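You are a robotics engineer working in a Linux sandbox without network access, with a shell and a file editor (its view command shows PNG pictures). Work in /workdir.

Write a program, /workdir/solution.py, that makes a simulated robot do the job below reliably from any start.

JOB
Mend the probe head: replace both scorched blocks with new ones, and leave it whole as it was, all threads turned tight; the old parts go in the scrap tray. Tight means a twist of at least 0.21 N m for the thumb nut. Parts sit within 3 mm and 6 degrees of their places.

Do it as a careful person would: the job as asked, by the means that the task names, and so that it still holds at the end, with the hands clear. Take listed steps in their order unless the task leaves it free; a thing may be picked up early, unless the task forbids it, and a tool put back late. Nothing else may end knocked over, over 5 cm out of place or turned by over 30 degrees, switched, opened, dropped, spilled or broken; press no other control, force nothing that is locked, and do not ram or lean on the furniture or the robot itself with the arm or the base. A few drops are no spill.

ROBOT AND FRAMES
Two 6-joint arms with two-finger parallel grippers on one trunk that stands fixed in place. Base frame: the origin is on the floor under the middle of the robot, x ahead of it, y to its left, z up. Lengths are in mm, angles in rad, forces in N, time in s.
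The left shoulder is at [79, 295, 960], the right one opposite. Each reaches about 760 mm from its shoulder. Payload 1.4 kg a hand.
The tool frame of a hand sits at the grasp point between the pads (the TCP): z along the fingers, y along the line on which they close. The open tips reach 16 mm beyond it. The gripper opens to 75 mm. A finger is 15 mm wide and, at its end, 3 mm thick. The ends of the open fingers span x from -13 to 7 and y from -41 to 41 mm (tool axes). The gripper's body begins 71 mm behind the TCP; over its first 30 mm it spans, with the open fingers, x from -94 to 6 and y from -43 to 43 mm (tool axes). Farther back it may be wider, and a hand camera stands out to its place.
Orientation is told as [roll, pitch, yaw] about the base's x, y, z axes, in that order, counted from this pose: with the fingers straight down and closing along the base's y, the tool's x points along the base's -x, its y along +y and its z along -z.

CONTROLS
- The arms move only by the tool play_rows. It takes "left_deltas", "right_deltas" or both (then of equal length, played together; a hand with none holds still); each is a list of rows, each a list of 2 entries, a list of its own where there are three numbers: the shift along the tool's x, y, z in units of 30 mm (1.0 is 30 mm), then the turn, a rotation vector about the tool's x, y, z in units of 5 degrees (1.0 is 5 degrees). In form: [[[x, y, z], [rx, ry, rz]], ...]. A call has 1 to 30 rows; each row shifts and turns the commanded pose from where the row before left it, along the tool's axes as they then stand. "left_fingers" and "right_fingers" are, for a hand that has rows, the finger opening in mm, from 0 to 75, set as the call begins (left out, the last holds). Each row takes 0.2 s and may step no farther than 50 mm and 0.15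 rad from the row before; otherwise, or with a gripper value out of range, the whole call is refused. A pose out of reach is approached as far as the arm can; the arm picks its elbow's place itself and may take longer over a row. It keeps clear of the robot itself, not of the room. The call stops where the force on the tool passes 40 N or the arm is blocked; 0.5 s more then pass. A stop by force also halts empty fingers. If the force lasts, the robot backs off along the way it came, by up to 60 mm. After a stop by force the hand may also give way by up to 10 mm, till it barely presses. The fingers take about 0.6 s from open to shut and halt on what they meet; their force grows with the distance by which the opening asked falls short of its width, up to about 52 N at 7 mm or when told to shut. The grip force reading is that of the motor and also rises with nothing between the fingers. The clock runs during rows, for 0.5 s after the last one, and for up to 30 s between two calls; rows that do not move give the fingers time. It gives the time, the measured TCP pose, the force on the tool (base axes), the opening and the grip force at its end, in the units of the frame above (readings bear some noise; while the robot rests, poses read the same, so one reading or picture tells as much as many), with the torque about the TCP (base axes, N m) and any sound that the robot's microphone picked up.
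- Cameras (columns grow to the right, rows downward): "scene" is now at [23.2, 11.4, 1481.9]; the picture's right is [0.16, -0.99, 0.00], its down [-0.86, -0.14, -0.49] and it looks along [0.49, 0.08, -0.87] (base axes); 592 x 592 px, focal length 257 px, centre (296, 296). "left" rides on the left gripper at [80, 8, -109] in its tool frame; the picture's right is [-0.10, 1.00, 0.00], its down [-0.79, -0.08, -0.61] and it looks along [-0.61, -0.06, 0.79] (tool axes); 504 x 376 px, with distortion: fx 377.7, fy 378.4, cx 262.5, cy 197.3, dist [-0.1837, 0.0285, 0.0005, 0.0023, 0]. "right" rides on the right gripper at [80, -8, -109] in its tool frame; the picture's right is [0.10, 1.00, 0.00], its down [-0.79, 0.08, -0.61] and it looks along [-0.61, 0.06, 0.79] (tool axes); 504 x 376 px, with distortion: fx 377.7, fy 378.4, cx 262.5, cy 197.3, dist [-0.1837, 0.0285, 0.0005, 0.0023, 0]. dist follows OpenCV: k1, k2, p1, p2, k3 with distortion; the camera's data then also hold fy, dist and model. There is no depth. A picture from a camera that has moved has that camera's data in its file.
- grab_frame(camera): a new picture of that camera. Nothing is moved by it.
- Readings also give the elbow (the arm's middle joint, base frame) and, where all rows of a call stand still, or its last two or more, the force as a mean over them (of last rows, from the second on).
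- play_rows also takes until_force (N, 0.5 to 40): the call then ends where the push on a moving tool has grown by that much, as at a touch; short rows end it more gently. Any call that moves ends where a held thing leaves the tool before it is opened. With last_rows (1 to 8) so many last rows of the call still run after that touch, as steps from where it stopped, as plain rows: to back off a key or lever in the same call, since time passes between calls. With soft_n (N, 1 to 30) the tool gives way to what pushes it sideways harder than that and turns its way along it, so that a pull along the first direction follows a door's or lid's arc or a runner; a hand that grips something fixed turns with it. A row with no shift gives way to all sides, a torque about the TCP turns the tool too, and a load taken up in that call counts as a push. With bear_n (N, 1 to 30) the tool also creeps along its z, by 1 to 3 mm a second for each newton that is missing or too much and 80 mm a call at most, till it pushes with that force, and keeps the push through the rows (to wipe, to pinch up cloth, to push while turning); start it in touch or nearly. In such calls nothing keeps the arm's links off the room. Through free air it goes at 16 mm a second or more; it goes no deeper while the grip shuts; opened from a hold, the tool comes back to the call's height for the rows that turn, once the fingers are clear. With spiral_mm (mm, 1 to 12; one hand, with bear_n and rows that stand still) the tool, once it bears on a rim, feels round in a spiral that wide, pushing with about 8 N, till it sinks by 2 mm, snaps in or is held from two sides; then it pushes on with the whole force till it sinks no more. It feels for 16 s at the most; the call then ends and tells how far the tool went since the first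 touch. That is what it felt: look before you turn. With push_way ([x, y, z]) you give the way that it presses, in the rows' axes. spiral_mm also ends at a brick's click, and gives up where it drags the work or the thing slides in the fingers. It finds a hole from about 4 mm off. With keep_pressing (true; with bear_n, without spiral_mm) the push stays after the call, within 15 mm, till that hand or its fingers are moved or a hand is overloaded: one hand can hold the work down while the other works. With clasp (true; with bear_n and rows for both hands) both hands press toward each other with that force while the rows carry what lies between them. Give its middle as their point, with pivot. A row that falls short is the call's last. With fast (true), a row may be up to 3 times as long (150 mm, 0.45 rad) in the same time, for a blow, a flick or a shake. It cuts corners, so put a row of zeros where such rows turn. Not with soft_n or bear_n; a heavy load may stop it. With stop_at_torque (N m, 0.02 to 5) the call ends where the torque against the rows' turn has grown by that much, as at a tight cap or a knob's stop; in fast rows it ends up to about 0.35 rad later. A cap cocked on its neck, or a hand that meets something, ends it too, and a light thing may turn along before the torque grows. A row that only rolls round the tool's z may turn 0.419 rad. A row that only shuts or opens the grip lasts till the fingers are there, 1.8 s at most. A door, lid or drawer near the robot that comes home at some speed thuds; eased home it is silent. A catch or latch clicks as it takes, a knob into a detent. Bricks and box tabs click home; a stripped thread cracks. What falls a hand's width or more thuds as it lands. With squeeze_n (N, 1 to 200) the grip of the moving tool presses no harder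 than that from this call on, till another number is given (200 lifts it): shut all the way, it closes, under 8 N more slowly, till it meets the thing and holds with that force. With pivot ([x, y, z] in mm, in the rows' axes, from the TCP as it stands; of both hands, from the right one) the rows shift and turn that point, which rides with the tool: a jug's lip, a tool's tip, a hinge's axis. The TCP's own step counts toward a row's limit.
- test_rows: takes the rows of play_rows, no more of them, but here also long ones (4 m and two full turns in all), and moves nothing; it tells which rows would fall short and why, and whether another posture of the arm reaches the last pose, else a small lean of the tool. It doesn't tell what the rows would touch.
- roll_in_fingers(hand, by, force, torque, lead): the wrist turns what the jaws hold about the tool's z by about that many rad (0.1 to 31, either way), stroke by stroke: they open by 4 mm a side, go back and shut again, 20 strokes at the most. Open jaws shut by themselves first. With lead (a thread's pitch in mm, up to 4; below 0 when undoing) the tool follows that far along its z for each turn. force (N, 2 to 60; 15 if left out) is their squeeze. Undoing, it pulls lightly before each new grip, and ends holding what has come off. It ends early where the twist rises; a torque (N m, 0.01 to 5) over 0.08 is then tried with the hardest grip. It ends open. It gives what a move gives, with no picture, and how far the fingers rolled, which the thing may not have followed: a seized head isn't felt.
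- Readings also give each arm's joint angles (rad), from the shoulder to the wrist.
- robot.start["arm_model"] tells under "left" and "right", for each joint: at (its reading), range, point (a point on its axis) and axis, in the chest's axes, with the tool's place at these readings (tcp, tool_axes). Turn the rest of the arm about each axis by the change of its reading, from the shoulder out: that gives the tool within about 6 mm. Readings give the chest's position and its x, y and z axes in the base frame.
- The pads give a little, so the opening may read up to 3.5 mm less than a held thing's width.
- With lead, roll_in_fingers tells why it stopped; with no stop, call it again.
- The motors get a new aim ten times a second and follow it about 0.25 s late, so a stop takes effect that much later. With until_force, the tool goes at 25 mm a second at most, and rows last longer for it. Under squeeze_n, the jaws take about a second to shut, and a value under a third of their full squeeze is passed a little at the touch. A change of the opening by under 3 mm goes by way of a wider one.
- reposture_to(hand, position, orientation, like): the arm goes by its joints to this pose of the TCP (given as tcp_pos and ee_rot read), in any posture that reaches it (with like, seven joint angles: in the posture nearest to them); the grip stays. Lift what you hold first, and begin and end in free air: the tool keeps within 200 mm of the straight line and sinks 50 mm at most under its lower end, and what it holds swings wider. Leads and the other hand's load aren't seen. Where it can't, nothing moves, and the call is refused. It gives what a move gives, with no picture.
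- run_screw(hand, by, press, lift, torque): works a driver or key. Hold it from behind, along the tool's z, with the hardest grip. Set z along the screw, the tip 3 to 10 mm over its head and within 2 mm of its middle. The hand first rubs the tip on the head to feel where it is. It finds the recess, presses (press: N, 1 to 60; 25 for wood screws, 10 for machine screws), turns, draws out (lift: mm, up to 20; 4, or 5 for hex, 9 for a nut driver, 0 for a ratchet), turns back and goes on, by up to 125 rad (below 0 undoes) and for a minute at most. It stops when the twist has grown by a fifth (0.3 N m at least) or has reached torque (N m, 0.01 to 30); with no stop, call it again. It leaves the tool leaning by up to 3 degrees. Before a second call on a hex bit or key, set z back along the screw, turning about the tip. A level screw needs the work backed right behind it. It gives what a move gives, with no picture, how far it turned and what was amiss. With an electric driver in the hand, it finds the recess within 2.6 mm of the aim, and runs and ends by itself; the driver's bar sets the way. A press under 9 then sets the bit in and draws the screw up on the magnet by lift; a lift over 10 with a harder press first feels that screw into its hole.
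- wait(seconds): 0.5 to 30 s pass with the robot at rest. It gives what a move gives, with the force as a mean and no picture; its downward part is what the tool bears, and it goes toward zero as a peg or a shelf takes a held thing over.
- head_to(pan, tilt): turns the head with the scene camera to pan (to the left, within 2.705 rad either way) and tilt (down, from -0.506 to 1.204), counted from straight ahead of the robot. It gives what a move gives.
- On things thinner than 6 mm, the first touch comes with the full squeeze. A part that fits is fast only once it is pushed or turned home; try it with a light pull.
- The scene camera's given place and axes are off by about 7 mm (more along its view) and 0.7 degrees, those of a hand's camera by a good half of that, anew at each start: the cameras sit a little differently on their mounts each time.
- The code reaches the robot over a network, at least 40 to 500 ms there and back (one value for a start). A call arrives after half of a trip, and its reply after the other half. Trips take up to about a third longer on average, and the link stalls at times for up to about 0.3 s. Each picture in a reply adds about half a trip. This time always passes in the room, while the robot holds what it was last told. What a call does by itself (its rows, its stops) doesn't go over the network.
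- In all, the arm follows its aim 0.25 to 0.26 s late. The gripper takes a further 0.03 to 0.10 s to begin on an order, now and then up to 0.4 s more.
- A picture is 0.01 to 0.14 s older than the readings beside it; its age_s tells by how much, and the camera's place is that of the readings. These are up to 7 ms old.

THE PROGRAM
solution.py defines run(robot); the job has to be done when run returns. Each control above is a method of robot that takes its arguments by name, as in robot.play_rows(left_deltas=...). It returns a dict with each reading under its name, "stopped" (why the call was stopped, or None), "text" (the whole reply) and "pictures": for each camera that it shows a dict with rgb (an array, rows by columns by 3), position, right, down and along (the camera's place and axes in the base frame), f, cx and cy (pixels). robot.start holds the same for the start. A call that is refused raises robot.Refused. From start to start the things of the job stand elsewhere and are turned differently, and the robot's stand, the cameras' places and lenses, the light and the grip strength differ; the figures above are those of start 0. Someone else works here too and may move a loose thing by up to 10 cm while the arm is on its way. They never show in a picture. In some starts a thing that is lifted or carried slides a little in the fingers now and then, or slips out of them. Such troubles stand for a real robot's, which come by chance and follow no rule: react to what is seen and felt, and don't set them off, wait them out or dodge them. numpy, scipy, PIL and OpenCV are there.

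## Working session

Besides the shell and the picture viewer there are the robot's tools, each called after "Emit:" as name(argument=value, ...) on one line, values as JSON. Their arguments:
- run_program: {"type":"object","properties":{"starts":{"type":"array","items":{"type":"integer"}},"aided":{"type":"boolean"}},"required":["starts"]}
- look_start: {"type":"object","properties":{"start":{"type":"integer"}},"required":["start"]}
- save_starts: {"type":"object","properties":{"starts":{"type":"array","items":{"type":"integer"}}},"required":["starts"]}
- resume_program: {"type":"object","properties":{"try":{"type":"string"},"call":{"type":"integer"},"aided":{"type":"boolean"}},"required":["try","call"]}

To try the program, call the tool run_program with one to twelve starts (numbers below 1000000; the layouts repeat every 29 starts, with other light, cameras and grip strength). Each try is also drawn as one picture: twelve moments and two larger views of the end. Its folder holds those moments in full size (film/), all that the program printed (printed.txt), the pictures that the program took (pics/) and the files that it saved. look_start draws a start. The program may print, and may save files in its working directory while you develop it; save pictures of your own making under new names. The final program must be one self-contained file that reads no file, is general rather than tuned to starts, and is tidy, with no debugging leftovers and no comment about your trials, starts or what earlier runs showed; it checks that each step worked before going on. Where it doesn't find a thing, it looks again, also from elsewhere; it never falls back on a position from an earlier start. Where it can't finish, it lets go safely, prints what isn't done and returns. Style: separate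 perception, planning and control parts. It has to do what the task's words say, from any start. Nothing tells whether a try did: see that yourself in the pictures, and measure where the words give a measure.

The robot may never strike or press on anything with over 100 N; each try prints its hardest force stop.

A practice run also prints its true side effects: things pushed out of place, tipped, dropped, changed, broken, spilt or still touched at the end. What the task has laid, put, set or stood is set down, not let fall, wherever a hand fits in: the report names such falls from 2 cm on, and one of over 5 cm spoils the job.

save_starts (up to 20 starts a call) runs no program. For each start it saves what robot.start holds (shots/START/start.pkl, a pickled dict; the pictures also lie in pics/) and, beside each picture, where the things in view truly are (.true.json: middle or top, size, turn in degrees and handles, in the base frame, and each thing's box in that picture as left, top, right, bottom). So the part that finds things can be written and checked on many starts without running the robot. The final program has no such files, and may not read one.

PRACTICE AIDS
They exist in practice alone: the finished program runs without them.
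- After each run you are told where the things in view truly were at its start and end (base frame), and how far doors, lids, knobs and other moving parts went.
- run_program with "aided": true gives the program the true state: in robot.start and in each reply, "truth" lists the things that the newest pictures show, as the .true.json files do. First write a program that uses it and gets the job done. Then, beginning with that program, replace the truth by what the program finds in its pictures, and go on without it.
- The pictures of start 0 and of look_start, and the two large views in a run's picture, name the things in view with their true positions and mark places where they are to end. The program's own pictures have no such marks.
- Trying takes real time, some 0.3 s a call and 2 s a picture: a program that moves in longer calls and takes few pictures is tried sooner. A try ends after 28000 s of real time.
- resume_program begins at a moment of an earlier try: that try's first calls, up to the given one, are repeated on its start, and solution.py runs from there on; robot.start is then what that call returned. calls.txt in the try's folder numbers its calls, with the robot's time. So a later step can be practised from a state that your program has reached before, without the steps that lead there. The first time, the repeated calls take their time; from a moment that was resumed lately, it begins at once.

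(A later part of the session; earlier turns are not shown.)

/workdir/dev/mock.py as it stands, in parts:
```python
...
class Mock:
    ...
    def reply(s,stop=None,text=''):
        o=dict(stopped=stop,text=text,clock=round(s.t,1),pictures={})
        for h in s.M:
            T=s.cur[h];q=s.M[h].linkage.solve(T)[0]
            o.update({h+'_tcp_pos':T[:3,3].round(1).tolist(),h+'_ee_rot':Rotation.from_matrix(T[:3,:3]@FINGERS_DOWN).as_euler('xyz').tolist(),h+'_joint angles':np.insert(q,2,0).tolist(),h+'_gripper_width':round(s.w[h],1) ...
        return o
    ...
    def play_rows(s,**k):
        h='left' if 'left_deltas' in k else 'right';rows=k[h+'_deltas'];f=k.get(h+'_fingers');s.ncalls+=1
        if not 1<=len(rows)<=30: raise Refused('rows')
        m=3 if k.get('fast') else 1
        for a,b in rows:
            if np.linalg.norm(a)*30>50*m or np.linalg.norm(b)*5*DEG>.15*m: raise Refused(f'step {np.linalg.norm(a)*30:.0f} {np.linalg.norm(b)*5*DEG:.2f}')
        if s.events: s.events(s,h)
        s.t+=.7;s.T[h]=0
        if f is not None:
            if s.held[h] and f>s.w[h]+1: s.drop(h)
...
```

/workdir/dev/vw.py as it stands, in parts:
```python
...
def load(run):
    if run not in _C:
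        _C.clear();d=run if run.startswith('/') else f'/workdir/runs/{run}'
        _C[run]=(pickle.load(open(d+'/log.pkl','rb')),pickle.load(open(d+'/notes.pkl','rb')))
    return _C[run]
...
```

Emit:
run_program(starts=[29,30,33,37,39,43,46,48,50,51,41,81], aided=true)

```text
start 29: the program ran to its end; ended at 915 s after 501 calls; force stops 0; side effects: none; picture: runs/019_start29/film.png
truly, at the start (base frame, mm): guard plate middle [460.0, 35.0, 757.0], turned -45.0 degrees; probe block middle [592.0, -173.0, 743.0], turned 57.0 degrees; probe block middle [446.0, 49.0, 747.0], turned -45.0 degrees; probe block middle [622.0, -98.0, 743.0], turned 129.0 degrees; probe block middle [500.0, -5.0, 747.0], turned -45.0 degrees; thumb nut middle [393.0, 102.0, 769.0], turned -45.0 degrees; thumb nut middle [526.0, -31.0, 769.0], turned -45.0 degrees; scorched block middle [419.0, 76.0, 747.0], turned -45.0 degrees; scorched block middle [473.0, 22.0, 747.0], turned -45.0 degrees; scrap tray top [353.0, 265.0, 724.0], turned -43.0 degrees; scrap tray middle [353.0, 265.0, 735.0], turned -43.0 degrees; green spares tray middle [609.0, -146.0, 728.0], turned -33.0 degrees; leaflet middle [739.0, 143.0, 853.0], turned -49.0 degrees
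truly, at the end (base frame, mm): guard plate middle [460.0, 35.0, 757.0], turned -45.0 degrees; probe block middle [419.0, 76.0, 747.0], turned 135.0 degrees; probe block middle [446.0, 49.0, 747.0], turned -45.0 degrees; probe block middle [473.0, 22.0, 747.0], turned 135.0 degrees; probe block middle [500.0, -5.0, 747.0], turned -45.0 degrees; thumb nut middle [393.0, 102.0, 769.0], turned 16.0 degrees; thumb nut middle [526.0, -31.0, 769.0], turned -104.0 degrees; scorched block middle [328.0, 253.0, 743.0], turned -29.0 degrees; scorched block middle [380.0, 277.0, 743.0], turned 92.0 degrees; scrap tray top [353.0, 265.0, 724.0], turned -43.0 degrees; scrap tray middle [353.0, 265.0, 735.0], turned -43.0 degrees; mailer right outer wall middle [-18.0, 499.0, 721.0], turned to 0.0 degrees (shut 90.0, open 0.0); mailer right front ear middle [-88.0, 439.0, 721.0], turned to -0.0 degrees (shut 90.0, open 0.0); mailer right lid wing middle [100.0, 643.0, 721.0], turned to 0.0 degrees (shut 90.0, open 0.0)
truly, parts that move: mailer right outer wall turns from 90 (shut) to 0 (open) degrees: 0 at the start, 0 to 0 on the way, 0 at the end; mailer right back ear turns from 90 (shut) to 0 (open) degrees: 0 at the start, 0 to 0 on the way, 0 at the end; mailer right front ear turns from 90 (shut) to 0 (open) degrees: -0 at the start, -0 to -0 on the way, -0 at the end; mailer right lid wing turns from 90 (shut) to 0 (open) degrees: 0 at the start, 0 to 0 on the way, 0 at the end; mailer right inner wall turns from 90 (shut) to 0 (open) degrees: 0 at the start, 0 to 0 on the way, 0 at the end
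The probe head is mended.

start 30: the program ran to its end; ended at 758 s after 451 calls; force stops 0; side effects: none; picture: runs/019_start30/film.png
truly, at the start (base frame, mm): guard plate middle [424.0, 0.0, 757.0], turned -45.0 degrees; probe block middle [506.0, -237.0, 743.0], turned 81.0 degrees; probe block middle [411.0, 13.0, 747.0], turned -45.0 degrees; probe block middle [548.0, -183.0, 743.0], turned -94.0 degrees; probe block middle [465.0, -40.0, 747.0], turned -45.0 degrees; thumb nut middle [358.0, 66.0, 769.0], turned -45.0 degrees; thumb nut middle [491.0, -67.0, 769.0], turned -45.0 degrees; scorched block middle [384.0, 40.0, 747.0], turned -45.0 degrees; scorched block middle [438.0, -14.0, 747.0], turned -45.0 degrees; scrap tray top [231.0, 203.0, 724.0], turned -49.0 degrees; scrap tray middle [231.0, 203.0, 735.0], turned -49.0 degrees; leaflet middle [592.0, 194.0, 853.0], turned -34.0 degrees
truly, at the end (base frame, mm): guard plate middle [425.0, 0.0, 757.0], turned -45.0 degrees; probe block middle [384.0, 40.0, 747.0], turned 136.0 degrees; probe block middle [411.0, 13.0, 747.0], turned -45.0 degrees; probe block middle [438.0, -14.0, 747.0], turned -45.0 degrees; probe block middle [465.0, -40.0, 747.0], turned -45.0 degrees; thumb nut middle [358.0, 66.0, 769.0], turned -4.0 degrees; thumb nut middle [491.0, -67.0, 769.0], turned 115.0 degrees; scorched block middle [236.0, 199.0, 743.0], turned 145.0 degrees; scorched block middle [216.0, 163.0, 743.0], turned 85.0 degrees; scrap tray top [231.0, 203.0, 724.0], turned -49.0 degrees; scrap tray middle [231.0, 203.0, 735.0], turned -49.0 degrees; mailer right back ear middle [7.0, 533.0, 721.0], turned to 0.0 degrees (shut 90.0, open 0.0); mailer right outer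 wall middle [-53.0, 463.0, 721.0], turned to 0.0 degrees (shut 90.0, open 0.0); mailer right lid wing middle [64.0, 608.0, 721.0], turned to 0.0 degrees (shut 90.0, open 0.0); mailer right front ear middle [-123.0, 404.0, 721.0], turned to -0.0 degrees (shut 90.0, open 0.0); green spares tray middle [540.0, -192.0, 728.0], turned -63.0 degrees
truly, parts that move: mailer right back ear turns from 90 (shut) to 0 (open) degrees: 0 at the start, 0 to 0 on the way, 0 at the end; mailer right outer wall turns from 90 (shut) to 0 (open) degrees: 0 at the start, 0 to 0 on the way, 0 at the end; mailer right lid wing turns from 90 (shut) to 0 (open) degrees: 0 at the start, 0 to 0 on the way, 0 at the end; mailer right front ear turns from 90 (shut) to 0 (open) degrees: -0 at the start, -0 to -0 on the way, -0 at the end; mailer right inner wall turns from 90 (shut) to 0 (open) degrees: 0 at the start, 0 to 0 on the way, 0 at the end; mailer right wall top turns from 90 (shut) to 0 (open) degrees: 0 at the start, 0 to 0 on the way, 0 at the end
The probe head is mended.

start 33: the program ran to its end; ended at 745 s after 435 calls; force stops 0; side effects: none; picture: runs/019_start33/film.png
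truly, at the start (base frame, mm): guard plate middle [460.0, -35.0, 757.0], turned -45.0 degrees; probe block middle [593.0, -157.0, 743.0], turned -77.0 degrees; probe block middle [446.0, -22.0, 747.0], turned -45.0 degrees; probe block middle [631.0, -182.0, 743.0], turned 146.0 degrees; thumb nut middle [393.0, 31.0, 769.0], turned -45.0 degrees; thumb nut middle [526.0, -102.0, 769.0], turned -45.0 degrees; scorched block middle [419.0, 5.0, 747.0], turned -45.0 degrees; scorched block middle [473.0, -49.0, 747.0], turned -45.0 degrees; scrap tray top [271.0, 136.0, 724.0], turned -54.0 degrees; scrap tray middle [271.0, 136.0, 735.0], turned -54.0 degrees; green spares tray middle [583.0, -208.0, 728.0], turned -32.0 degrees; leaflet middle [612.0, 178.0, 853.0], turned -24.0 degrees
truly, at the end (base frame, mm): guard plate middle [460.0, -35.0, 757.0], turned -45.0 degrees; probe block middle [419.0, 5.0, 747.0], turned -45.0 degrees; probe block middle [446.0, -22.0, 747.0], turned -45.0 degrees; probe block middle [473.0, -49.0, 747.0], turned -45.0 degrees; probe block middle [500.0, -76.0, 747.0], turned -45.0 degrees; thumb nut middle [393.0, 31.0, 769.0], turned 93.0 degrees; thumb nut middle [232.0, 9.0, 728.0], turned 157.0 degrees; scorched block middle [249.0, 122.0, 743.0], turned -129.0 degrees; scorched block middle [302.0, 143.0, 743.0], turned -39.0 degrees; scrap tray top [271.0, 136.0, 724.0], turned -54.0 degrees; scrap tray middle [271.0, 136.0, 735.0], turned -54.0 degrees; mailer right lid wing middle [100.0, 573.0, 721.0], turned to 0.0 degrees (shut 90.0, open 0.0); mailer right front ear middle [-88.0, 368.0, 721.0], turned to -0.0 degrees (shut 90.0, open 0.0)
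truly, parts that move: mailer right back ear turns from 90 (shut) to 0 (open) degrees: 0 at the start, 0 to 0 on the way, 0 at the end; mailer right lid wing turns from 90 (shut) to 0 (open) degrees: 0 at the start, 0 to 0 on the way, 0 at the end; mailer right front ear turns from 90 (shut) to 0 (open) degrees: -0 at the start, -0 to -0 on the way, -0 at the end
Could not take the guard plate off: the right hand was stopped: stopped in row 3 (right hand): the arm was blocked (arm near the robot's body); the commanded pose is now the measured one.
Could not screw the right thumb nut on tight: the right hand was stopped: the pose is out of reach.
Could not screw the right thumb nut on tight: the right hand was stopped: the pose is out of reach.
Could not screw the right thumb nut on tight: the right hand was stopped: the pose is out of reach.
Could not screw the right thumb nut on tight: the right hand was stopped: the pose is out of reach.
Could not screw the right thumb nut on tight: the right hand was stopped: the pose is out of reach.
Not done: the right thumb nut tight.

start 37: the program ran to its end; ended at 393 s after 222 calls; force stops 7, the hardest at 44 N; side effects: ph nut1 is still touched; picture: runs/019_start37/film.png
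truly, at the start (base frame, mm): guard plate middle [495.0, 71.0, 757.0], turned -45.0 degrees; probe block middle [642.0, -172.0, 743.0], turned 66.0 degrees; probe block middle [482.0, 84.0, 747.0], turned -45.0 degrees; probe block middle [645.0, -116.0, 743.0], turned 136.0 degrees; probe block middle [535.0, 30.0, 747.0], turned -45.0 degrees; thumb nut middle [429.0, 137.0, 769.0], turned -45.0 degrees; thumb nut middle [561.0, 4.0, 769.0], turned -45.0 degrees; scorched block middle [455.0, 111.0, 747.0], turned -45.0 degrees; scorched block middle [508.0, 57.0, 747.0], turned -45.0 degrees; scrap tray top [290.0, 207.0, 724.0], turned -33.0 degrees; scrap tray middle [290.0, 207.0, 735.0], turned -33.0 degrees; leaflet middle [602.0, 233.0, 853.0], turned -47.0 degrees; green spares tray middle [655.0, -142.0, 728.0], turned -24.0 degrees; mailer right inner wall middle [67.0, 485.0, 721.0], turned to 0.0 degrees (shut 90.0, open 0.0)
truly, at the end (base frame, mm): guard plate middle [495.0, 71.0, 757.0], turned -45.0 degrees; probe block middle [642.0, -172.0, 743.0], turned 66.0 degrees; probe block middle [645.0, -116.0, 743.0], turned 136.0 degrees; probe block middle [535.0, 30.0, 747.0], turned -45.0 degrees; thumb nut middle [334.0, 81.0, 728.0], turned -9.0 degrees; thumb nut middle [214.0, 345.0, 969.0], turned 39.0 degrees; scrap tray top [290.0, 207.0, 724.0], turned -33.0 degrees; scrap tray middle [290.0, 207.0, 735.0], turned -33.0 degrees; mailer right outer wall middle [18.0, 534.0, 721.0], turned to 0.0 degrees (shut 90.0, open 0.0); mailer right lid wing middle [135.0, 679.0, 721.0], turned to 0.0 degrees (shut 90.0, open 0.0); leaflet middle [602.0, 233.0, 853.0], turned -47.0 degrees
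truly, parts that move: mailer right inner wall turns from 90 (shut) to 0 (open) degrees: 0 at the start, 0 to 0 on the way, 0 at the end; mailer right outer wall turns from 90 (shut) to 0 (open) degrees: 0 at the start, 0 to 0 on the way, 0 at the end; mailer right back ear turns from 90 (shut) to 0 (open) degrees: 0 at the start, 0 to 0 on the way, 0 at the end; mailer right lid wing turns from 90 (shut) to 0 (open) degrees: 0 at the start, 0 to 0 on the way, 0 at the end
Could not unscrew the right thumb nut: the left hand was stopped: stopped in row 1 (left hand): the force on the tool passed its limit at 43 N (the readings are from after the stop); the commanded pose is now the measured one.
Could not set the right thumb nut down: the left hand was stopped: stopped in row 1 (left hand): the force on the tool passed its limit at 43 N (the readings are from after the stop); the commanded pose is now the measured one.
Could not set the right thumb nut down: the left hand was stopped: stopped in row 1 (left hand): the force on the tool passed its limit at 44 N (the readings are from after the stop); the commanded pose is now the measured one.
Could not set the right thumb nut down: the left hand was stopped: stopped in row 1 (left hand): the force on the tool passed its limit at 42 N (the readings are from after the stop); the commanded pose is now the measured one.
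Could not set the right thumb nut down: the left hand was stopped: stopped in row 1 (left hand): the force on the tool passed its limit at 41 N (the readings are from after the stop); the commanded pose is now the measured one.
Could not set the right thumb nut down: the left hand was stopped: stopped in row 1 (left hand): the force on the tool passed its limit at 43 N (the readings are from after the stop); the commanded pose is now the measured one.
Could not lay the right thumb nut down: the left hand was stopped: stopped in row 1 (left hand): the force on the tool passed its limit at 44 N (the readings are from after the stop); the commanded pose is now the measured one.
Not done: the scorched blocks replaced; the old blocks in the scrap tray; the left thumb nut tight; the right thumb nut tight.

start 39: the program ran to its end; ended at 914 s after 515 calls; force stops 0; side effects: none; picture: runs/019_start39/film.png
truly, at the start (base frame, mm): guard plate middle [495.0, -71.0, 757.0], turned -45.0 degrees; probe block middle [658.0, -233.0, 743.0], turned -111.0 degrees; probe block middle [482.0, -57.0, 747.0], turned -45.0 degrees; probe block middle [695.0, -255.0, 743.0], turned 44.0 degrees; probe block middle [535.0, -111.0, 747.0], turned -45.0 degrees; thumb nut middle [429.0, -4.0, 769.0], turned -45.0 degrees; thumb nut middle [561.0, -137.0, 769.0], turned -45.0 degrees; scorched block middle [455.0, -31.0, 747.0], turned -45.0 degrees; scorched block middle [508.0, -84.0, 747.0], turned -45.0 degrees; scrap tray top [394.0, 187.0, 724.0], turned -37.0 degrees; scrap tray middle [394.0, 187.0, 735.0], turned -37.0 degrees; leaflet middle [694.0, 47.0, 853.0], turned -38.0 degrees
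truly, at the end (base frame, mm): guard plate middle [495.0, -70.0, 757.0], turned -45.0 degrees; probe block middle [455.0, -31.0, 747.0], turned 135.0 degrees; probe block middle [482.0, -57.0, 747.0], turned -45.0 degrees; probe block middle [508.0, -84.0, 747.0], turned -45.0 degrees; probe block middle [535.0, -111.0, 747.0], turned -45.0 degrees; thumb nut middle [429.0, -4.0, 769.0], turned 61.0 degrees; thumb nut middle [561.0, -137.0, 769.0], turned 63.0 degrees; scorched block middle [370.0, 170.0, 743.0], turned -21.0 degrees; scorched block middle [426.0, 199.0, 743.0], turned -20.0 degrees; scrap tray top [395.0, 187.0, 724.0], turned -37.0 degrees; mailer right lid wing middle [135.0, 537.0, 721.0], turned to 0.0 degrees (shut 90.0, open 0.0); scrap tray middle [395.0, 187.0, 735.0], turned -37.0 degrees; mailer back wall middle [-12.0, 554.0, 721.0], turned to -0.0 degrees (shut 90.0, open 0.0); mailer middle [-78.0, 488.0, 721.0], turned -45.0 degrees; mailer lid middle [53.0, 618.0, 721.0], turned to -0.0 degrees (shut 90.0, open 0.0); mailer front wall middle [-143.0, 422.0, 721.0], turned to 0.0 degrees (shut 90.0, open 0.0)
truly, parts that move: mailer right lid wing turns from 90 (shut) to 0 (open) degrees: 0 at the start, 0 to 0 on the way, 0 at the end; mailer back wall turns from 90 (shut) to 0 (open) degrees: -0 at the start, -0 to -0 on the way, -0 at the end; mailer lid turns from 90 (shut) to 0 (open) degrees: -0 at the start, -0 to -0 on the way, -0 at the end; mailer tuck flap turns from 90 (shut) to 0 (open) degrees: -0 at the start, -0 to -0 on the way, -0 at the end; mailer front wall turns from 90 (shut) to 0 (open) degrees: 0 at the start, 0 to 0 on the way, 0 at the end; mailer right inner wall turns from 90 (shut) to 0 (open) degrees: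 0 at the start, 0 to 0 on the way, 0 at the end; mailer right back ear turns from 90 (shut) to 0 (open) degrees: 0 at the start, 0 to 0 on the way, 0 at the end; mailer right outer wall turns from 90 (shut) to 0 (open) degrees: 0 at the start, 0 to 0 on the way, 0 at the end
The probe head is mended.

start 43: the program ran to its end; ended at 1340 s after 676 calls; force stops 8, the hardest at 51 N; side effects: none; picture: runs/019_start43/film.png
truly, at the start (base frame, mm): guard plate middle [389.0, 35.0, 757.0], turned -45.0 degrees; probe block middle [521.0, -176.0, 743.0], turned -31.0 degrees; probe block middle [375.0, 49.0, 747.0], turned -45.0 degrees; probe block middle [581.0, -170.0, 743.0], turned 40.0 degrees; probe block middle [429.0, -5.0, 747.0], turned -45.0 degrees; thumb nut middle [322.0, 102.0, 769.0], turned -45.0 degrees; thumb nut middle [455.0, -31.0, 769.0], turned -45.0 degrees; scorched block middle [349.0, 76.0, 747.0], turned -45.0 degrees; scorched block middle [402.0, 22.0, 747.0], turned -45.0 degrees; scrap tray top [246.0, 232.0, 724.0], turned -29.0 degrees; scrap tray middle [246.0, 232.0, 735.0], turned -29.0 degrees; leaflet middle [550.0, 282.0, 853.0], turned -48.0 degrees; green spares tray middle [554.0, -188.0, 728.0], turned -56.0 degrees
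truly, at the end (base frame, mm): guard plate middle [389.0, 35.0, 757.0], turned -45.0 degrees; probe block middle [349.0, 76.0, 747.0], turned 136.0 degrees; probe block middle [375.0, 49.0, 747.0], turned -45.0 degrees; probe block middle [402.0, 22.0, 747.0], turned 135.0 degrees; probe block middle [429.0, -5.0, 747.0], turned -45.0 degrees; thumb nut middle [322.0, 102.0, 769.0], turned -21.0 degrees; thumb nut middle [455.0, -31.0, 769.0], turned 153.0 degrees; scorched block middle [257.0, -6.0, 739.0], turned -45.0 degrees; scorched block middle [347.0, 209.0, 739.0], turned -75.0 degrees; scrap tray top [246.0, 227.0, 724.0], turned -28.0 degrees; scrap tray middle [246.0, 227.0, 735.0], turned -28.0 degrees; leaflet middle [550.0, 282.0, 853.0], turned -48.0 degrees; mailer right back ear middle [-29.0, 569.0, 721.0], turned to 0.0 degrees (shut 90.0, open 0.0); mailer right outer wall middle [-88.0, 499.0, 721.0], turned to 0.0 degrees (shut 90.0, open 0.0)
truly, parts that move: mailer right back ear turns from 90 (shut) to 0 (open) degrees: 0 at the start, 0 to 0 on the way, 0 at the end; mailer right outer wall turns from 90 (shut) to 0 (open) degrees: 0 at the start, 0 to 0 on the way, 0 at the end; mailer right lid wing turns from 90 (shut) to 0 (open) degrees: 0 at the start, 0 to 0 on the way, 0 at the end; mailer right inner wall turns from 90 (shut) to 0 (open) degrees: 0 at the start, 0 to 0 on the way, 0 at the end; mailer right front ear turns from 90 (shut) to 0 (open) degrees: -0 at the start, -0 to -0 on the way, -0 at the end
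Could not scrap the block from socket 1: the left hand was stopped: stopped in row 1 (left hand): the force on the tool passed its limit at 51 N (the readings are from after the stop); the commanded pose is now the measured one.
Could not scrap the block from socket 1: the left hand was stopped: stopped in row 1 (left hand): the force on the tool passed its limit at 47 N (the readings are from after the stop); the commanded pose is now the measured one.
Could not scrap the block from socket 1: the left hand was stopped: stopped in row 1 (left hand): the force on the tool passed its limit at 47 N (the readings are from after the stop); the commanded pose is now the measured one.
Could not scrap the block from socket 1: the block from socket 1 slipped out of the fingers.
Could not scrap the block from socket 1: the left hand was stopped: stopped in row 1 (left hand): the force on the tool passed its limit at 45 N (the readings are from after the stop); the commanded pose is now the measured one.
Could not scrap the block from socket 3: the block from socket 3 does not come up.
Could not scrap the block from socket 3: the left hand was stopped: stopped in row 1 (left hand): the force on the tool passed its limit at 46 N (the readings are from after the stop); the commanded pose is now the measured one.
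Could not scrap the block from socket 3: the left hand was stopped: stopped in row 1 (left hand): the force on the tool passed its limit at 46 N (the readings are from after the stop); the commanded pose is now the measured one.
Could not scrap the block from socket 3: the left hand was stopped: stopped in row 1 (left hand): the force on the tool passed its limit at 46 N (the readings are from after the stop); the commanded pose is now the measured one.
Could not scrap the block from socket 3: the left hand was stopped: stopped in row 1 (left hand): the force on the tool passed its limit at 42 N (the readings are from after the stop); the commanded pose is now the measured one.
Could not put the guard plate back: the guard plate does not come up.
Not done: the old blocks in the scrap tray.

start 46: the program ran to its end; ended at 523 s after 281 calls; force stops 0; side effects: none; picture: runs/019_start46/film.png
truly, at the start (base frame, mm): guard plate middle [460.0, -35.0, 757.0], turned -45.0 degrees; probe block middle [677.0, -173.0, 743.0], turned 66.0 degrees; probe block middle [446.0, -22.0, 747.0], turned -45.0 degrees; probe block middle [715.0, -204.0, 743.0], turned 100.0 degrees; probe block middle [500.0, -76.0, 747.0], turned -45.0 degrees; thumb nut middle [393.0, 31.0, 769.0], turned -45.0 degrees; thumb nut middle [526.0, -102.0, 769.0], turned -45.0 degrees; scorched block middle [419.0, 5.0, 747.0], turned -45.0 degrees; scorched block middle [473.0, -49.0, 747.0], turned -45.0 degrees; scrap tray top [270.0, 139.0, 724.0], turned -73.0 degrees; scrap tray middle [270.0, 139.0, 735.0], turned -73.0 degrees; leaflet middle [657.0, 105.0, 853.0], turned -44.0 degrees; green spares tray middle [682.0, -202.0, 728.0], turned -39.0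 degrees
truly, at the end (base frame, mm): guard plate middle [377.0, -121.0, 724.0], turned -46.0 degrees; probe block middle [262.0, 25.0, 739.0], turned 165.0 degrees; probe block middle [446.0, -22.0, 747.0], turned -45.0 degrees; probe block middle [419.0, 5.0, 747.0], turned -45.0 degrees; probe block middle [500.0, -76.0, 747.0], turned -45.0 degrees; thumb nut middle [400.0, 222.0, 728.0], turned 5.0 degrees; thumb nut middle [508.0, -241.0, 728.0], turned 50.0 degrees; scorched block middle [244.0, 132.0, 743.0], turned 92.0 degrees; scorched block middle [300.0, 136.0, 743.0], turned 152.0 degrees; scrap tray top [270.0, 139.0, 724.0], turned -73.0 degrees; scrap tray middle [270.0, 139.0, 735.0], turned -73.0 degrees; mailer right lid wing middle [100.0, 573.0, 721.0], turned to 0.0 degrees (shut 90.0, open 0.0); mailer right front ear middle [-88.0, 368.0, 721.0], turned to -0.0 degrees (shut 90.0, open 0.0); mailer back wall middle [-47.0, 589.0, 721.0], turned to -0.0 degrees (shut 90.0, open 0.0)
truly, parts that move: mailer right lid wing turns from 90 (shut) to 0 (open) degrees: 0 at the start, 0 to 0 on the way, 0 at the end; mailer right front ear turns from 90 (shut) to 0 (open) degrees: -0 at the start, -0 to -0 on the way, -0 at the end; mailer back wall turns from 90 (shut) to 0 (open) degrees: -0 at the start, -0 to -0 on the way, -0 at the end; mailer right inner wall turns from 90 (shut) to 0 (open) degrees: 0 at the start, 0 to 0 on the way, 0 at the end; mailer right wall top turns from 90 (shut) to 0 (open) degrees: 0 at the start, 0 to 0 on the way, 0 at the end; mailer right back ear turns from 90 (shut) to 0 (open) degrees: 0 at the start, 0 to 0 on the way, 0 at the end; mailer right outer wall turns from 90 (shut) to 0 (open) degrees: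 0 at the start, 0 to 0 on the way, 0 at the end
Could not fit the spare block 2: the right hand was stopped: the pose is out of reach.
Could not fit the spare block 2: the right hand was stopped: the pose is out of reach.
Could not fit the spare block 2: the right hand was stopped: the pose is out of reach.
Could not fit the spare block 2: the right hand was stopped: the pose is out of reach.
Could not fit the spare block 2: the right hand was stopped: the pose is out of reach.
Not done: the scorched blocks replaced; the guard plate in its seat; the left thumb nut tight; the right thumb nut tight.

start 48: the program ran to its end; ended at 875 s after 522 calls; force stops 1, the hardest at 48 N; side effects: none; picture: runs/019_start48/film.png
truly, at the start (base frame, mm): guard plate middle [424.0, 71.0, 757.0], turned -45.0 degrees; probe block middle [643.0, -70.0, 743.0], turned 175.0 degrees; probe block middle [411.0, 84.0, 747.0], turned -45.0 degrees; probe block middle [676.0, -18.0, 743.0], turned 88.0 degrees; probe block middle [465.0, 30.0, 747.0], turned -45.0 degrees; thumb nut middle [358.0, 137.0, 769.0], turned -45.0 degrees; thumb nut middle [491.0, 4.0, 769.0], turned -45.0 degrees; scorched block middle [384.0, 111.0, 747.0], turned -45.0 degrees; scorched block middle [438.0, 57.0, 747.0], turned -45.0 degrees; scrap tray top [238.0, 251.0, 724.0], turned -35.0 degrees; leaflet middle [524.0, 308.0, 853.0], turned -50.0 degrees; scrap tray middle [238.0, 251.0, 735.0], turned -35.0 degrees
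truly, at the end (base frame, mm): guard plate middle [424.0, 71.0, 757.0], turned -45.0 degrees; probe block middle [438.0, 57.0, 747.0], turned -45.0 degrees; probe block middle [411.0, 84.0, 747.0], turned -45.0 degrees; probe block middle [384.0, 111.0, 747.0], turned 135.0 degrees; probe block middle [465.0, 30.0, 747.0], turned -45.0 degrees; thumb nut middle [358.0, 137.0, 769.0], turned 57.0 degrees; thumb nut middle [491.0, 4.0, 769.0], turned -9.0 degrees; scorched block middle [206.0, 222.0, 743.0], turned 71.0 degrees; scorched block middle [249.0, 258.0, 743.0], turned 101.0 degrees; scrap tray top [238.0, 250.0, 724.0], turned -35.0 degrees; scrap tray middle [238.0, 250.0, 735.0], turned -35.0 degrees; leaflet middle [524.0, 308.0, 853.0], turned -50.0 degrees; mailer right wall top middle [-28.0, 509.0, 721.0], turned to 0.0 degrees (shut 90.0, open 0.0); mailer right outer wall middle [-53.0, 534.0, 721.0], turned to 0.0 degrees (shut 90.0, open 0.0); mailer right front ear middle [-123.0, 474.0, 721.0], turned to -0.0 degrees (shut 90.0, open 0.0)
truly, parts that move: mailer right inner wall turns from 90 (shut) to 0 (open) degrees: 0 at the start, 0 to 0 on the way, 0 at the end; mailer right wall top turns from 90 (shut) to 0 (open) degrees: 0 at the start, 0 to 0 on the way, 0 at the end; mailer right outer wall turns from 90 (shut) to 0 (open) degrees: 0 at the start, 0 to 0 on the way, 0 at the end; mailer right back ear turns from 90 (shut) to 0 (open) degrees: 0 at the start, 0 to 0 on the way, 0 at the end; mailer right front ear turns from 90 (shut) to 0 (open) degrees: -0 at the start, -0 to -0 on the way, -0 at the end; mailer right lid wing turns from 90 (shut) to 0 (open) degrees: 0 at the start, 0 to 0 on the way, 0 at the end
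Could not scrap the block from socket 1: the left hand was stopped: stopped in row 1 (left hand): the force on the tool passed its limit at 48 N (the readings are from after the stop); the commanded pose is now the measured one.
The probe head is mended.

start 50: the program ran to its end; ended at 981 s after 488 calls; force stops 0; side effects: none; picture: runs/019_start50/film.png
truly, at the start (base frame, mm): guard plate middle [460.0, 35.0, 757.0], turned -45.0 degrees; probe block middle [674.0, -163.0, 743.0], turned -8.0 degrees; probe block middle [446.0, 49.0, 747.0], turned -45.0 degrees; probe block middle [698.0, -64.0, 743.0], turned -147.0 degrees; probe block middle [500.0, -5.0, 747.0], turned -45.0 degrees; thumb nut middle [393.0, 102.0, 769.0], turned -45.0 degrees; thumb nut middle [526.0, -31.0, 769.0], turned -45.0 degrees; scorched block middle [419.0, 76.0, 747.0], turned -45.0 degrees; scorched block middle [473.0, 22.0, 747.0], turned -45.0 degrees; scrap tray top [255.0, 216.0, 724.0], turned -57.0 degrees; scrap tray middle [255.0, 216.0, 735.0], turned -57.0 degrees; leaflet middle [550.0, 292.0, 853.0], turned -47.0 degrees
truly, at the end (base frame, mm): guard plate middle [460.0, 35.0, 757.0], turned -45.0 degrees; probe block middle [473.0, 22.0, 747.0], turned 135.0 degrees; probe block middle [446.0, 49.0, 747.0], turned -45.0 degrees; probe block middle [419.0, 76.0, 747.0], turned 135.0 degrees; probe block middle [500.0, -5.0, 747.0], turned -45.0 degrees; thumb nut middle [393.0, 102.0, 769.0], turned -42.0 degrees; thumb nut middle [526.0, -31.0, 769.0], turned -35.0 degrees; scorched block middle [258.0, 211.0, 743.0], turned -43.0 degrees; scorched block middle [234.0, 177.0, 743.0], turned 77.0 degrees; scrap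 tray top [255.0, 216.0, 724.0], turned -57.0 degrees; scrap tray middle [255.0, 216.0, 735.0], turned -57.0 degrees; leaflet middle [550.0, 292.0, 853.0], turned -47.0 degrees; mailer right outer wall middle [-18.0, 499.0, 721.0], turned to 0.0 degrees (shut 90.0, open 0.0); mailer right front ear middle [-88.0, 439.0, 721.0], turned to -0.0 degrees (shut 90.0, open 0.0); mailer right lid wing middle [100.0, 643.0, 721.0], turned to 0.0 degrees (shut 90.0, open 0.0)
truly, parts that move: mailer right outer wall turns from 90 (shut) to 0 (open) degrees: 0 at the start, 0 to 0 on the way, 0 at the end; mailer right back ear turns from 90 (shut) to 0 (open) degrees: 0 at the start, 0 to 0 on the way, 0 at the end; mailer right front ear turns from 90 (shut) to 0 (open) degrees: -0 at the start, -0 to -0 on the way, -0 at the end; mailer right lid wing turns from 90 (shut) to 0 (open) degrees: 0 at the start, 0 to 0 on the way, 0 at the end; mailer right inner wall turns from 90 (shut) to 0 (open) degrees: 0 at the start, 0 to 0 on the way, 0 at the end; mailer right wall top turns from 90 (shut) to 0 (open) degrees: 0 at the start, 0 to 0 on the way, 0 at the end
The probe head is mended.

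start 51: the program ran to its end; ended at 1119 s after 537 calls; force stops 0; side effects: none; picture: runs/019_start51/film.png
truly, at the start (base frame, mm): guard plate middle [424.0, 0.0, 757.0], turned -45.0 degrees; probe block middle [515.0, -185.0, 743.0], turned -66.0 degrees; probe block middle [411.0, 13.0, 747.0], turned -45.0 degrees; probe block middle [603.0, -170.0, 743.0], turned -69.0 degrees; probe block middle [465.0, -40.0, 747.0], turned -45.0 degrees; thumb nut middle [358.0, 66.0, 769.0], turned -45.0 degrees; thumb nut middle [491.0, -66.0, 769.0], turned -45.0 degrees; scorched block middle [384.0, 40.0, 747.0], turned -45.0 degrees; scorched block middle [438.0, -13.0, 747.0], turned -45.0 degrees; scrap tray top [200.0, 116.0, 724.0], turned -43.0 degrees; scrap tray middle [200.0, 116.0, 735.0], turned -43.0 degrees; leaflet middle [627.0, 125.0, 853.0], turned -32.0 degrees
truly, at the end (base frame, mm): guard plate middle [424.0, 0.0, 757.0], turned -45.0 degrees; probe block middle [384.0, 40.0, 747.0], turned 136.0 degrees; probe block middle [411.0, 13.0, 747.0], turned -45.0 degrees; probe block middle [438.0, -13.0, 747.0], turned 135.0 degrees; probe block middle [465.0, -40.0, 747.0], turned -45.0 degrees; thumb nut middle [358.0, 66.0, 769.0], turned 42.0 degrees; thumb nut middle [491.0, -66.0, 769.0], turned 20.0 degrees; scorched block middle [226.0, 129.0, 743.0], turned 94.0 degrees; scorched block middle [377.0, 248.0, 739.0], turned 74.0 degrees; scrap tray top [200.0, 116.0, 724.0], turned -43.0 degrees; scrap tray middle [200.0, 116.0, 735.0], turned -43.0 degrees; mailer right back ear middle [6.0, 533.0, 721.0], turned to 0.0 degrees (shut 90.0, open 0.0); mailer right outer wall middle [-53.0, 463.0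, 721.0], turned to 0.0 degrees (shut 90.0, open 0.0); mailer right front ear middle [-123.0, 404.0, 721.0], turned to -0.0 degrees (shut 90.0, open 0.0)
truly, parts that move: mailer right back ear turns from 90 (shut) to 0 (open) degrees: 0 at the start, 0 to 0 on the way, 0 at the end; mailer right outer wall turns from 90 (shut) to 0 (open) degrees: 0 at the start, 0 to 0 on the way, 0 at the end; mailer right lid wing turns from 90 (shut) to 0 (open) degrees: 0 at the start, 0 to 0 on the way, 0 at the end; mailer right front ear turns from 90 (shut) to 0 (open) degrees: -0 at the start, -0 to -0 on the way, -0 at the end; mailer right inner wall turns from 90 (shut) to 0 (open) degrees: 0 at the start, 0 to 0 on the way, 0 at the end; mailer right wall top turns from 90 (shut) to 0 (open) degrees: 0 at the start, 0 to 0 on the way, 0 at the end
Could not scrap the block from socket 3: the left hand was stopped: the pose is out of reach.
Could not scrap the block from socket 3: the block from socket 3 slipped out of the fingers.
Could not scrap the block from socket 3: the left hand was stopped: the pose is out of reach.
Could not set the block from socket 3 down: the block from socket 3 slipped out of the fingers.
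Could not scrap the block from socket 3: the left hand was stopped: the pose is out of reach.
Could not scrap the block from socket 3: the left hand was stopped: the pose is out of reach.
Not done: the old blocks in the scrap tray.

start 41: the program ran to its end; ended at 911 s after 528 calls; force stops 0; side effects: none; picture: runs/019_start41/film.png
truly, at the start (base frame, mm): guard plate middle [500.0, -50.0, 757.0], turned -90.0 degrees; probe block middle [478.0, -307.0, 743.0], turned -8.0 degrees; probe block middle [500.0, -31.0, 747.0], turned -90.0 degrees; probe block middle [541.0, -316.0, 743.0], turned -2.0 degrees; probe block middle [500.0, -107.0, 747.0], turned -90.0 degrees; thumb nut middle [500.0, 44.0, 769.0], turned -90.0 degrees; thumb nut middle [500.0, -144.0, 769.0], turned -90.0 degrees; scorched block middle [500.0, 7.0, 747.0], turned -90.0 degrees; scorched block middle [500.0, -69.0, 747.0], turned -90.0 degrees; scrap tray top [581.0, 190.0, 724.0], turned -100.0 degrees; green spares tray middle [510.0, -311.0, 728.0], turned -98.0 degrees; scrap tray middle [581.0, 190.0, 735.0], turned -100.0 degrees; fuse carton middle [430.0, 435.0, 728.0], turned -95.0 degrees
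truly, at the end (base frame, mm): guard plate middle [501.0, -50.0, 757.0], turned -90.0 degrees; probe block middle [500.0, -69.0, 747.0], turned 90.0 degrees; probe block middle [500.0, -31.0, 747.0], turned -90.0 degrees; probe block middle [500.0, 7.0, 747.0], turned 90.0 degrees; probe block middle [500.0, -107.0, 747.0], turned -90.0 degrees; thumb nut middle [500.0, 44.0, 769.0], turned -54.0 degrees; thumb nut middle [500.0, -144.0, 769.0], turned -150.0 degrees; scorched block middle [554.0, 192.0, 743.0], turned -71.0 degrees; scorched block middle [618.0, 189.0, 743.0], turned -41.0 degrees; scrap tray top [581.0, 190.0, 724.0], turned -100.0 degrees; fuse carton middle [430.0, 435.0, 728.0], turned -95.0 degrees; green spares tray middle [510.0, -311.0, 728.0], turned -98.0 degrees; screw carton middle [530.0, 438.0, 728.0], turned -87.0 degrees; mailer right inner wall middle [490.0, 546.0, 721.0], turned to 0.0 degrees (shut 90.0, open 0.0)
truly, parts that move: mailer right inner wall turns from 90 (shut) to 0 (open) degrees: 0 at the start, 0 to 0 on the way, 0 at the end
The probe head is mended.

start 81: the program ran to its end; ended at 743 s after 435 calls; force stops 0; side effects: none; picture: runs/019_start81/film.png
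truly, at the start (base frame, mm): guard plate middle [300.0, -300.0, 757.0], turned -90.0 degrees; probe block middle [239.0, -489.0, 743.0], turned -11.0 degrees; probe block middle [300.0, -281.0, 747.0], turned -90.0 degrees; probe block middle [297.0, -471.0, 743.0], turned 3.0 degrees; probe block middle [300.0, -357.0, 747.0], turned -90.0 degrees; thumb nut middle [300.0, -206.0, 769.0], turned -90.0 degrees; thumb nut middle [300.0, -394.0, 769.0], turned -90.0 degrees; scorched block middle [300.0, -243.0, 747.0], turned -90.0 degrees; scorched block middle [300.0, -319.0, 747.0], turned -90.0 degrees; scrap tray top [263.0, -48.0, 724.0], turned -79.0 degrees; scrap tray middle [263.0, -48.0, 735.0], turned -79.0 degrees; fuse carton middle [230.0, 185.0, 728.0], turned -95.0 degrees; screw carton middle [330.0, 188.0, 728.0], turned -87.0 degrees; leaflet middle [545.0, -338.0, 853.0], turned -76.0 degrees; green spares tray middle [271.0, -495.0, 728.0], turned -101.0 degrees; mailer right inner wall middle [290.0, 296.0, 721.0], turned to 0.0 degrees (shut 90.0, open 0.0)
truly, at the end (base frame, mm): guard plate middle [300.0, -300.0, 757.0], turned -90.0 degrees; probe block middle [300.0, -243.0, 747.0], turned 90.0 degrees; probe block middle [300.0, -281.0, 747.0], turned -90.0 degrees; probe block middle [300.0, -319.0, 747.0], turned -90.0 degrees; probe block middle [300.0, -357.0, 747.0], turned -90.0 degrees; thumb nut middle [300.0, -206.0, 769.0], turned -91.0 degrees; thumb nut middle [300.0, -394.0, 769.0], turned 30.0 degrees; scorched block middle [232.0, -41.0, 743.0], turned -109.0 degrees; scorched block middle [294.0, -54.0, 743.0], turned -109.0 degrees; scrap tray top [263.0, -48.0, 724.0], turned -79.0 degrees; mailer right front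 ear middle [198.0, 373.0, 721.0], turned to -0.0 degrees (shut 90.0, open 0.0); mailer right wall top middle [290.0, 330.0, 721.0], turned to 0.0 degrees (shut 90.0, open 0.0); mailer right outer wall middle [290.0, 365.0, 721.0], turned to 0.0 degrees (shut 90.0, open 0.0); mailer right inner wall middle [290.0, 296.0, 721.0], turned to 0.0 degrees (shut 90.0, open 0.0); fuse carton middle [230.0, 185.0, 728.0], turned -95.0 degrees; green spares tray middle [271.0, -495.0, 728.0], turned -101.0 degrees
truly, parts that move: mailer right inner wall turns from 90 (shut) to 0 (open) degrees: 0 at the start, 0 to 0 on the way, 0 at the end; mailer right front ear turns from 90 (shut) to 0 (open) degrees: -0 at the start, -0 to -0 on the way, -0 at the end; mailer right wall top turns from 90 (shut) to 0 (open) degrees: 0 at the start, 0 to 0 on the way, 0 at the end; mailer right outer wall turns from 90 (shut) to 0 (open) degrees: 0 at the start, 0 to 0 on the way, 0 at the end; mailer front wall turns from 90 (shut) to 0 (open) degrees: 0 at the start, 0 to 0 on the way, 0 at the end
The probe head is mended.
```

```bash
cd /workdir; for s in 33 37 43 46 51 48; do echo == $s; grep -n -E "^(STEP|TROUBLE)" runs/019_start$s/trace.txt | cut -c1-130 | grep -B1 TROUBLE | grep -v '^--' | head -12; done; ls v/ev; for f in v/ev/*; do echo "$f: $(grep -c . $f) $(grep -E 'mended|Not done' $f | cut -c1-80)"; done
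```

```text
== 33
135:STEP take the guard plate off from call 140 t 294.5
137:TROUBLE the right hand was stopped: stopped in row 3 (right hand): the arm was blocked (arm near the robot's body); the comman
426:STEP screw the right thumb nut on tight from call 420 t 713.1
432:TROUBLE the right hand was stopped: the pose is out of reach
434:STEP screw the right thumb nut on tight from call 426 t 727.7
436:TROUBLE the right hand was stopped: the pose is out of reach
438:STEP screw the right thumb nut on tight from call 428 t 731.1
440:TROUBLE the right hand was stopped: the pose is out of reach
442:STEP screw the right thumb nut on tight from call 430 t 734.6
444:TROUBLE the right hand was stopped: the pose is out of reach
446:STEP screw the right thumb nut on tight from call 432 t 737.7
448:TROUBLE the right hand was stopped: the pose is out of reach
== 37
70:STEP unscrew the right thumb nut from call 72 t 146.0
163:TROUBLE the left hand was stopped: stopped in row 1 (left hand): the force on the tool passed its limit at 43 N (the readings 
165:STEP set the right thumb nut down from call 166 t 336.0
174:TROUBLE the left hand was stopped: stopped in row 1 (left hand): the force on the tool passed its limit at 43 N (the readings 
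176:STEP set the right thumb nut down from call 175 t 344.6
185:TROUBLE the left hand was stopped: stopped in row 1 (left hand): the force on the tool passed its limit at 44 N (the readings 
187:STEP set the right thumb nut down from call 184 t 353.2
195:TROUBLE the left hand was stopped: stopped in row 1 (left hand): the force on the tool passed its limit at 42 N (the readings 
197:STEP set the right thumb nut down from call 192 t 361.3
205:TROUBLE the left hand was stopped: stopped in row 1 (left hand): the force on the tool passed its limit at 41 N (the readings 
207:STEP set the right thumb nut down from call 200 t 369.5
216:TROUBLE the left hand was stopped: stopped in row 1 (left hand): the force on the tool passed its limit at 43 N (the readings 
== 43
155:STEP scrap the block from socket 1 from call 158 t 360.9
171:TROUBLE the left hand was stopped: stopped in row 1 (left hand): the force on the tool passed its limit at 51 N (the readings 
184:STEP scrap the block from socket 1 from call 184 t 406.0
203:TROUBLE the left hand was stopped: stopped in row 1 (left hand): the force on the tool passed its limit at 47 N (the readings 
216:STEP scrap the block from socket 1 from call 212 t 454.8
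235:TROUBLE the left hand was stopped: stopped in row 1 (left hand): the force on the tool passed its limit at 47 N (the readings 
248:STEP scrap the block from socket 1 from call 240 t 503.1
258:TROUBLE the block from socket 1 slipped out of the fingers
273:STEP scrap the block from socket 1 from call 258 t 550.3
293:TROUBLE the left hand was stopped: stopped in row 1 (left hand): the force on the tool passed its limit at 45 N (the readings 
306:STEP scrap the block from socket 3 from call 287 t 612.5
316:TROUBLE the block from socket 3 does not come up
== 46
206:STEP fit the spare block 2 from call 205 t 393.8
228:TROUBLE the right hand was stopped: the pose is out of reach
230:STEP fit the spare block 2 from call 226 t 434.0
232:TROUBLE the right hand was stopped: the pose is out of reach
234:STEP fit the spare block 2 from call 228 t 439.2
236:TROUBLE the right hand was stopped: the pose is out of reach
238:STEP fit the spare block 2 from call 230 t 444.1
240:TROUBLE the right hand was stopped: the pose is out of reach
242:STEP fit the spare block 2 from call 232 t 449.2
244:TROUBLE the right hand was stopped: the pose is out of reach
== 51
177:STEP scrap the block from socket 3 from call 179 t 397.2
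186:TROUBLE the left hand was stopped: the pose is out of reach
199:STEP scrap the block from socket 3 from call 199 t 442.9
208:TROUBLE the block from socket 3 slipped out of the fingers
217:STEP scrap the block from socket 3 from call 213 t 471.0
226:TROUBLE the left hand was stopped: the pose is out of reach
228:STEP set the block from socket 3 down from call 223 t 499.0
230:TROUBLE the block from socket 3 slipped out of the fingers
240:STEP scrap the block from socket 3 from call 232 t 520.5
249:TROUBLE the left hand was stopped: the pose is out of reach
262:STEP scrap the block from socket 3 from call 253 t 568.5
272:TROUBLE the left hand was stopped: the pose is out of reach
== 48
161:STEP scrap the block from socket 1 from call 164 t 322.3
182:TROUBLE the left hand was stopped: stopped in row 1 (left hand): the force on the tool passed its limit at 48 N (the readings 
move:green:300_7.txt
move:green:340_16.txt
move:nut:400_3.txt
move:plate:400_9.txt
move:red:300_0.txt
move:red:300_5.txt
slip:new:1:3_12.txt
slip:new:2:3_19.txt
slip:new:3:2_0.txt
slip:new:4:2_10.txt
slip:nut:1:2_14.txt
slip:nut:2:2_8.txt
slip:nut:3:1_0.txt
slip:nut:3:2_16.txt
slip:nut:3:2_23.txt
slip:nut:3:2_5.txt
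slip:old:0:2_22.txt
slip:old:1:2_4.txt
slip:old:3:2_1.txt
slip:plate:0:2_6.txt
v/ev/move:green:300_7.txt: 6 The probe head is mended.
v/ev/move:green:340_16.txt: 6 The probe head is mended.
v/ev/move:nut:400_3.txt: 6 The probe head is mended.
v/ev/move:plate:400_9.txt: 7 The probe head is mended.
v/ev/move:red:300_0.txt: 6 The probe head is mended.
v/ev/move:red:300_5.txt: 12 Not done: the scorched blocks replaced; the old blocks in the scrap tray; the gu
v/ev/slip:new:1:3_12.txt: 12 Not done: the scorched blocks replaced; the guard plate in its seat; the left th
v/ev/slip:new:2:3_19.txt: 9 The probe head is mended.
v/ev/slip:new:3:2_0.txt: 7 The probe head is mended.
v/ev/slip:new:4:2_10.txt: 12 Not done: the scorched blocks replaced; the guard plate in its seat; the left th
v/ev/slip:nut:1:2_14.txt: 7 The probe head is mended.
v/ev/slip:nut:2:2_8.txt: 17 Not done: the left thumb nut tight.
v/ev/slip:nut:3:1_0.txt: 15 Not done: the left thumb nut tight.
v/ev/slip:nut:3:2_16.txt: 12 Not done: the left thumb nut tight.
v/ev/slip:nut:3:2_23.txt: 21 Not done: the left thumb nut tight.
v/ev/slip:nut:3:2_5.txt: 12 Not done: the left thumb nut tight.
v/ev/slip:old:0:2_22.txt: 7 The probe head is mended.
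v/ev/slip:old:1:2_4.txt: 7 The probe head is mended.
v/ev/slip:old:3:2_1.txt: 7 The probe head is mended.
v/ev/slip:plate:0:2_6.txt: 17 Not done: the scorched blocks replaced; the old blocks in the scrap tray; the gu
```

```bash
cd /workdir; cat > dev/txt.py <<'E'
"""txt.py run n : text of a call and joint angles"""
import sys,pickle
L=pickle.load(open(f'/workdir/runs/{sys.argv[1]}/log.pkl','rb'))
for n in sys.argv[2:]:
    name,k,o=L[int(n)];side='left' if 'left_deltas' in k else 'right'
    print(n,name,len(k.get(side+'_deltas',[])),o['text'].split('clock')[0][:600].replace('\n',' | '));print('    ',o[side+'_joint angles'],o[side+'_tcp_pos'],o[side+'_ee_rot'],o[side+'_elbow'])
E
dev/tv 019_start33 128 140 | cut -c1-200; python dev/txt.py 019_start33 140 141; dev/tv 019_start33 426 440 | cut -c1-170; python dev/txt.py 019_start33 424 425 427 429; python - <<'E'
import pickle
L=pickle.load(open('/workdir/runs/019_start33/log.pkl','rb'));print(L[0][2]['arm_model']['right']['range'],L[0][2]['arm_model']['left']['range'])
E
```

```text
[134] r move<put_down tcp [-160 -95.7 32.1] lag [-0.4 0.1 0.3] [0.2 -0.3 0.2] F [0 0 1] Tz 0.02 w 27.0 load [-164.7 -96 6.8] 
[135] r sink<put_down tcp [-160.1 -95.6 26.2] lag [-0.3 0 -0.5] [0.2 -0.3 0.2] F [0 0 0] Tz 0.02 w 27.0 load [-164.8 -95.9 0.8] 
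[136] r sink<put_down tcp [-160.3 -95.8 25.5] lag [0 0 -2.3] [0.2 -0.4 0.3] F [-2 -3 6] Tz 0.03 w 27.0 load [-165 -96.1 0.1] 
[137] r sink<put_down tcp [-159.9 -96 25] lag [-0.2 0.4 -4.3] [0.2 -0.4 0.3] F [0 0 12] Tz 0.02 w 27.0 load [-164.6 -96.3 -0.4] 
[138] r let_go<put_down tcp [-160.4 -95.9 25.5] lag [0.1 0 -1.9] [0.1 -0.3 0.3] F [1 1 7] Tz 0.04 w 27.0 
[139] r set_fingers<let_go f=36 tcp [-160 -96.1 25.1] lag [0 0.4 -1.4] [0.2 -0.3 0.4] F [0 0 2] Tz -0.03 w 35.9 
[140] r let_go<put_down tcp [-160.4 -95.6 51.1] lag [-0.4 -0.2 2.3] [0.1 -0.3 0.2] F [0 0 -2] Tz 0.01 w 35.9 
STEP take the guard plate off from call 140 t 294.5
[141] r travel<pick f=64 tcp [-157.2 -112.1 50.4] lag [0 0 0] [0 0 0] F [-1 -3 0] Tz 0.02 w 64.0 stopped in row 3 (right hand): the arm w
TROUBLE the right hand was stopped: stopped in row 3 (right hand): the arm was blocked (arm near the robot's body); the commanded pose is now the measured one
[142] r come_clear tcp [-157.5 -112.6 72.7] lag [0.2 0.3 2.5] [0.2 -0.1 -0.1] F [0 0 -1] Tz 0.01 w 64.0 
STEP take the guard plate off from call 142 t 297.7
[143] r travel<pick f=64 tcp [-0.6 -0.2 88] lag [1.3 -1 -0.2] [-0.3 -0.2 0] F [-2 -3 1] Tz -0.03 w 64.0 
140 play_rows 4 
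     [0.977, 0.644, 0.0, 1.813, 0.63, 1.321, -1.435] [277.5, 20.5, 773.4] [-0.021, -0.255, 2.422] [159.9, -151.9, 1170.9]
141 play_rows 13 
     [0.977, 0.597, 0.0, 1.899, 0.592, 1.321, -1.433] [268.2, 6.6, 772.8] [-0.02, -0.255, 2.419] [153.8, -160.1, 1178.0]
STEP screw the right thumb nut on tight from call 420 t 713.1
[421] l park<travel tcp [-436 71 269.9] lag [4.6 1.1 0.1] [0.2 0 -1.2] F [1 0 2] Tz 0.02 w 40.7 
[422] r travel<pick f=40 tcp [-156.3 -97.7 64.3] lag [-1.4 0.7 -4.6] [0 0.2 0.3] F [-1 -3 1] Tz 0.0 w 40.3 
[424] LOOK r make_sure_of<pick<fetch<put_on fixed=True [1.1 -0.1 -0.3] [0.24 0.07 -0.21] tilt 15
 see right thumb nut True [-43.3 -3.7 0] 29.5 dz -0.2
[425] r travel<pick f=40 tcp [-186.1 -130.4 69.7] lag [0 0 0] [0 0 0] F [0 -1 2] Tz 0.02 w 40.3 the pose is out of reach
TROUBLE the right hand was stopped: the pose is out of reach
[426] r come_clear tcp [-187.4 -129.2 92.6] lag [-0.2 -1.3 2] [0 0 -0.1] F [0 0 -2] Tz 0.04 w 40.3 
STEP screw the right thumb nut on tight from call 426 t 727.7
[427] r travel<pick f=40 tcp [-187 -129.7 70.9] lag [0 0 0] [0 0 0] F [0 0 0] Tz 0.02 w 40.3 the pose is out of reach
TROUBLE the right hand was stopped: the pose is out of reach
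[428] r come_clear tcp [-187.1 -128.9 93.6] lag [-0.9 -0.2 2.2] [0 0 0] F [1 0 -2] Tz 0.02 w 40.3 
STEP screw the right thumb nut on tight from call 428 t 731.1
[429] r travel<pick f=40 tcp [-186.2 -130.5 70.3] lag [0 0 0] [0 0 0] F [0 -1 1] Tz -0.01 w 40.3 the pose is out of reach
TROUBLE the right hand was stopped: the pose is out of reach
424 grab_frame 0 taken
[[-2.58309, 3.01942], [-1.53589, 2.05949], [0.0, 0.0], [0.03491, 3.05433], [-1.53589, 1.53589], [0.03491, 3.10669], [-2.05949, 2.05949]] [[-2.58309, 3.01942], [-1.53589, 2.05949], [0.0, 0.0], [0.03491, 3.05433], [-1.53589, 1.53589], [0.03491, 3.10669], [-2.05949, 2.05949]]Traceback (most recent call last):
  File "/workdir/dev/txt.py", line 6, in <module>
    print(n,name,len(k.get(side+'_deltas',[])),o['text'].split('clock')[0][:600].replace('\n',' | '));print('    ',o[side+'_joint angles'],o[side+'_tcp_pos'],o[side+'_ee_rot'],o[side+'_elbow'])
                                                                                                                   ~^^^^^^^^^^^^^^^^^^^^^^
KeyError: 'right_joint angles'
```

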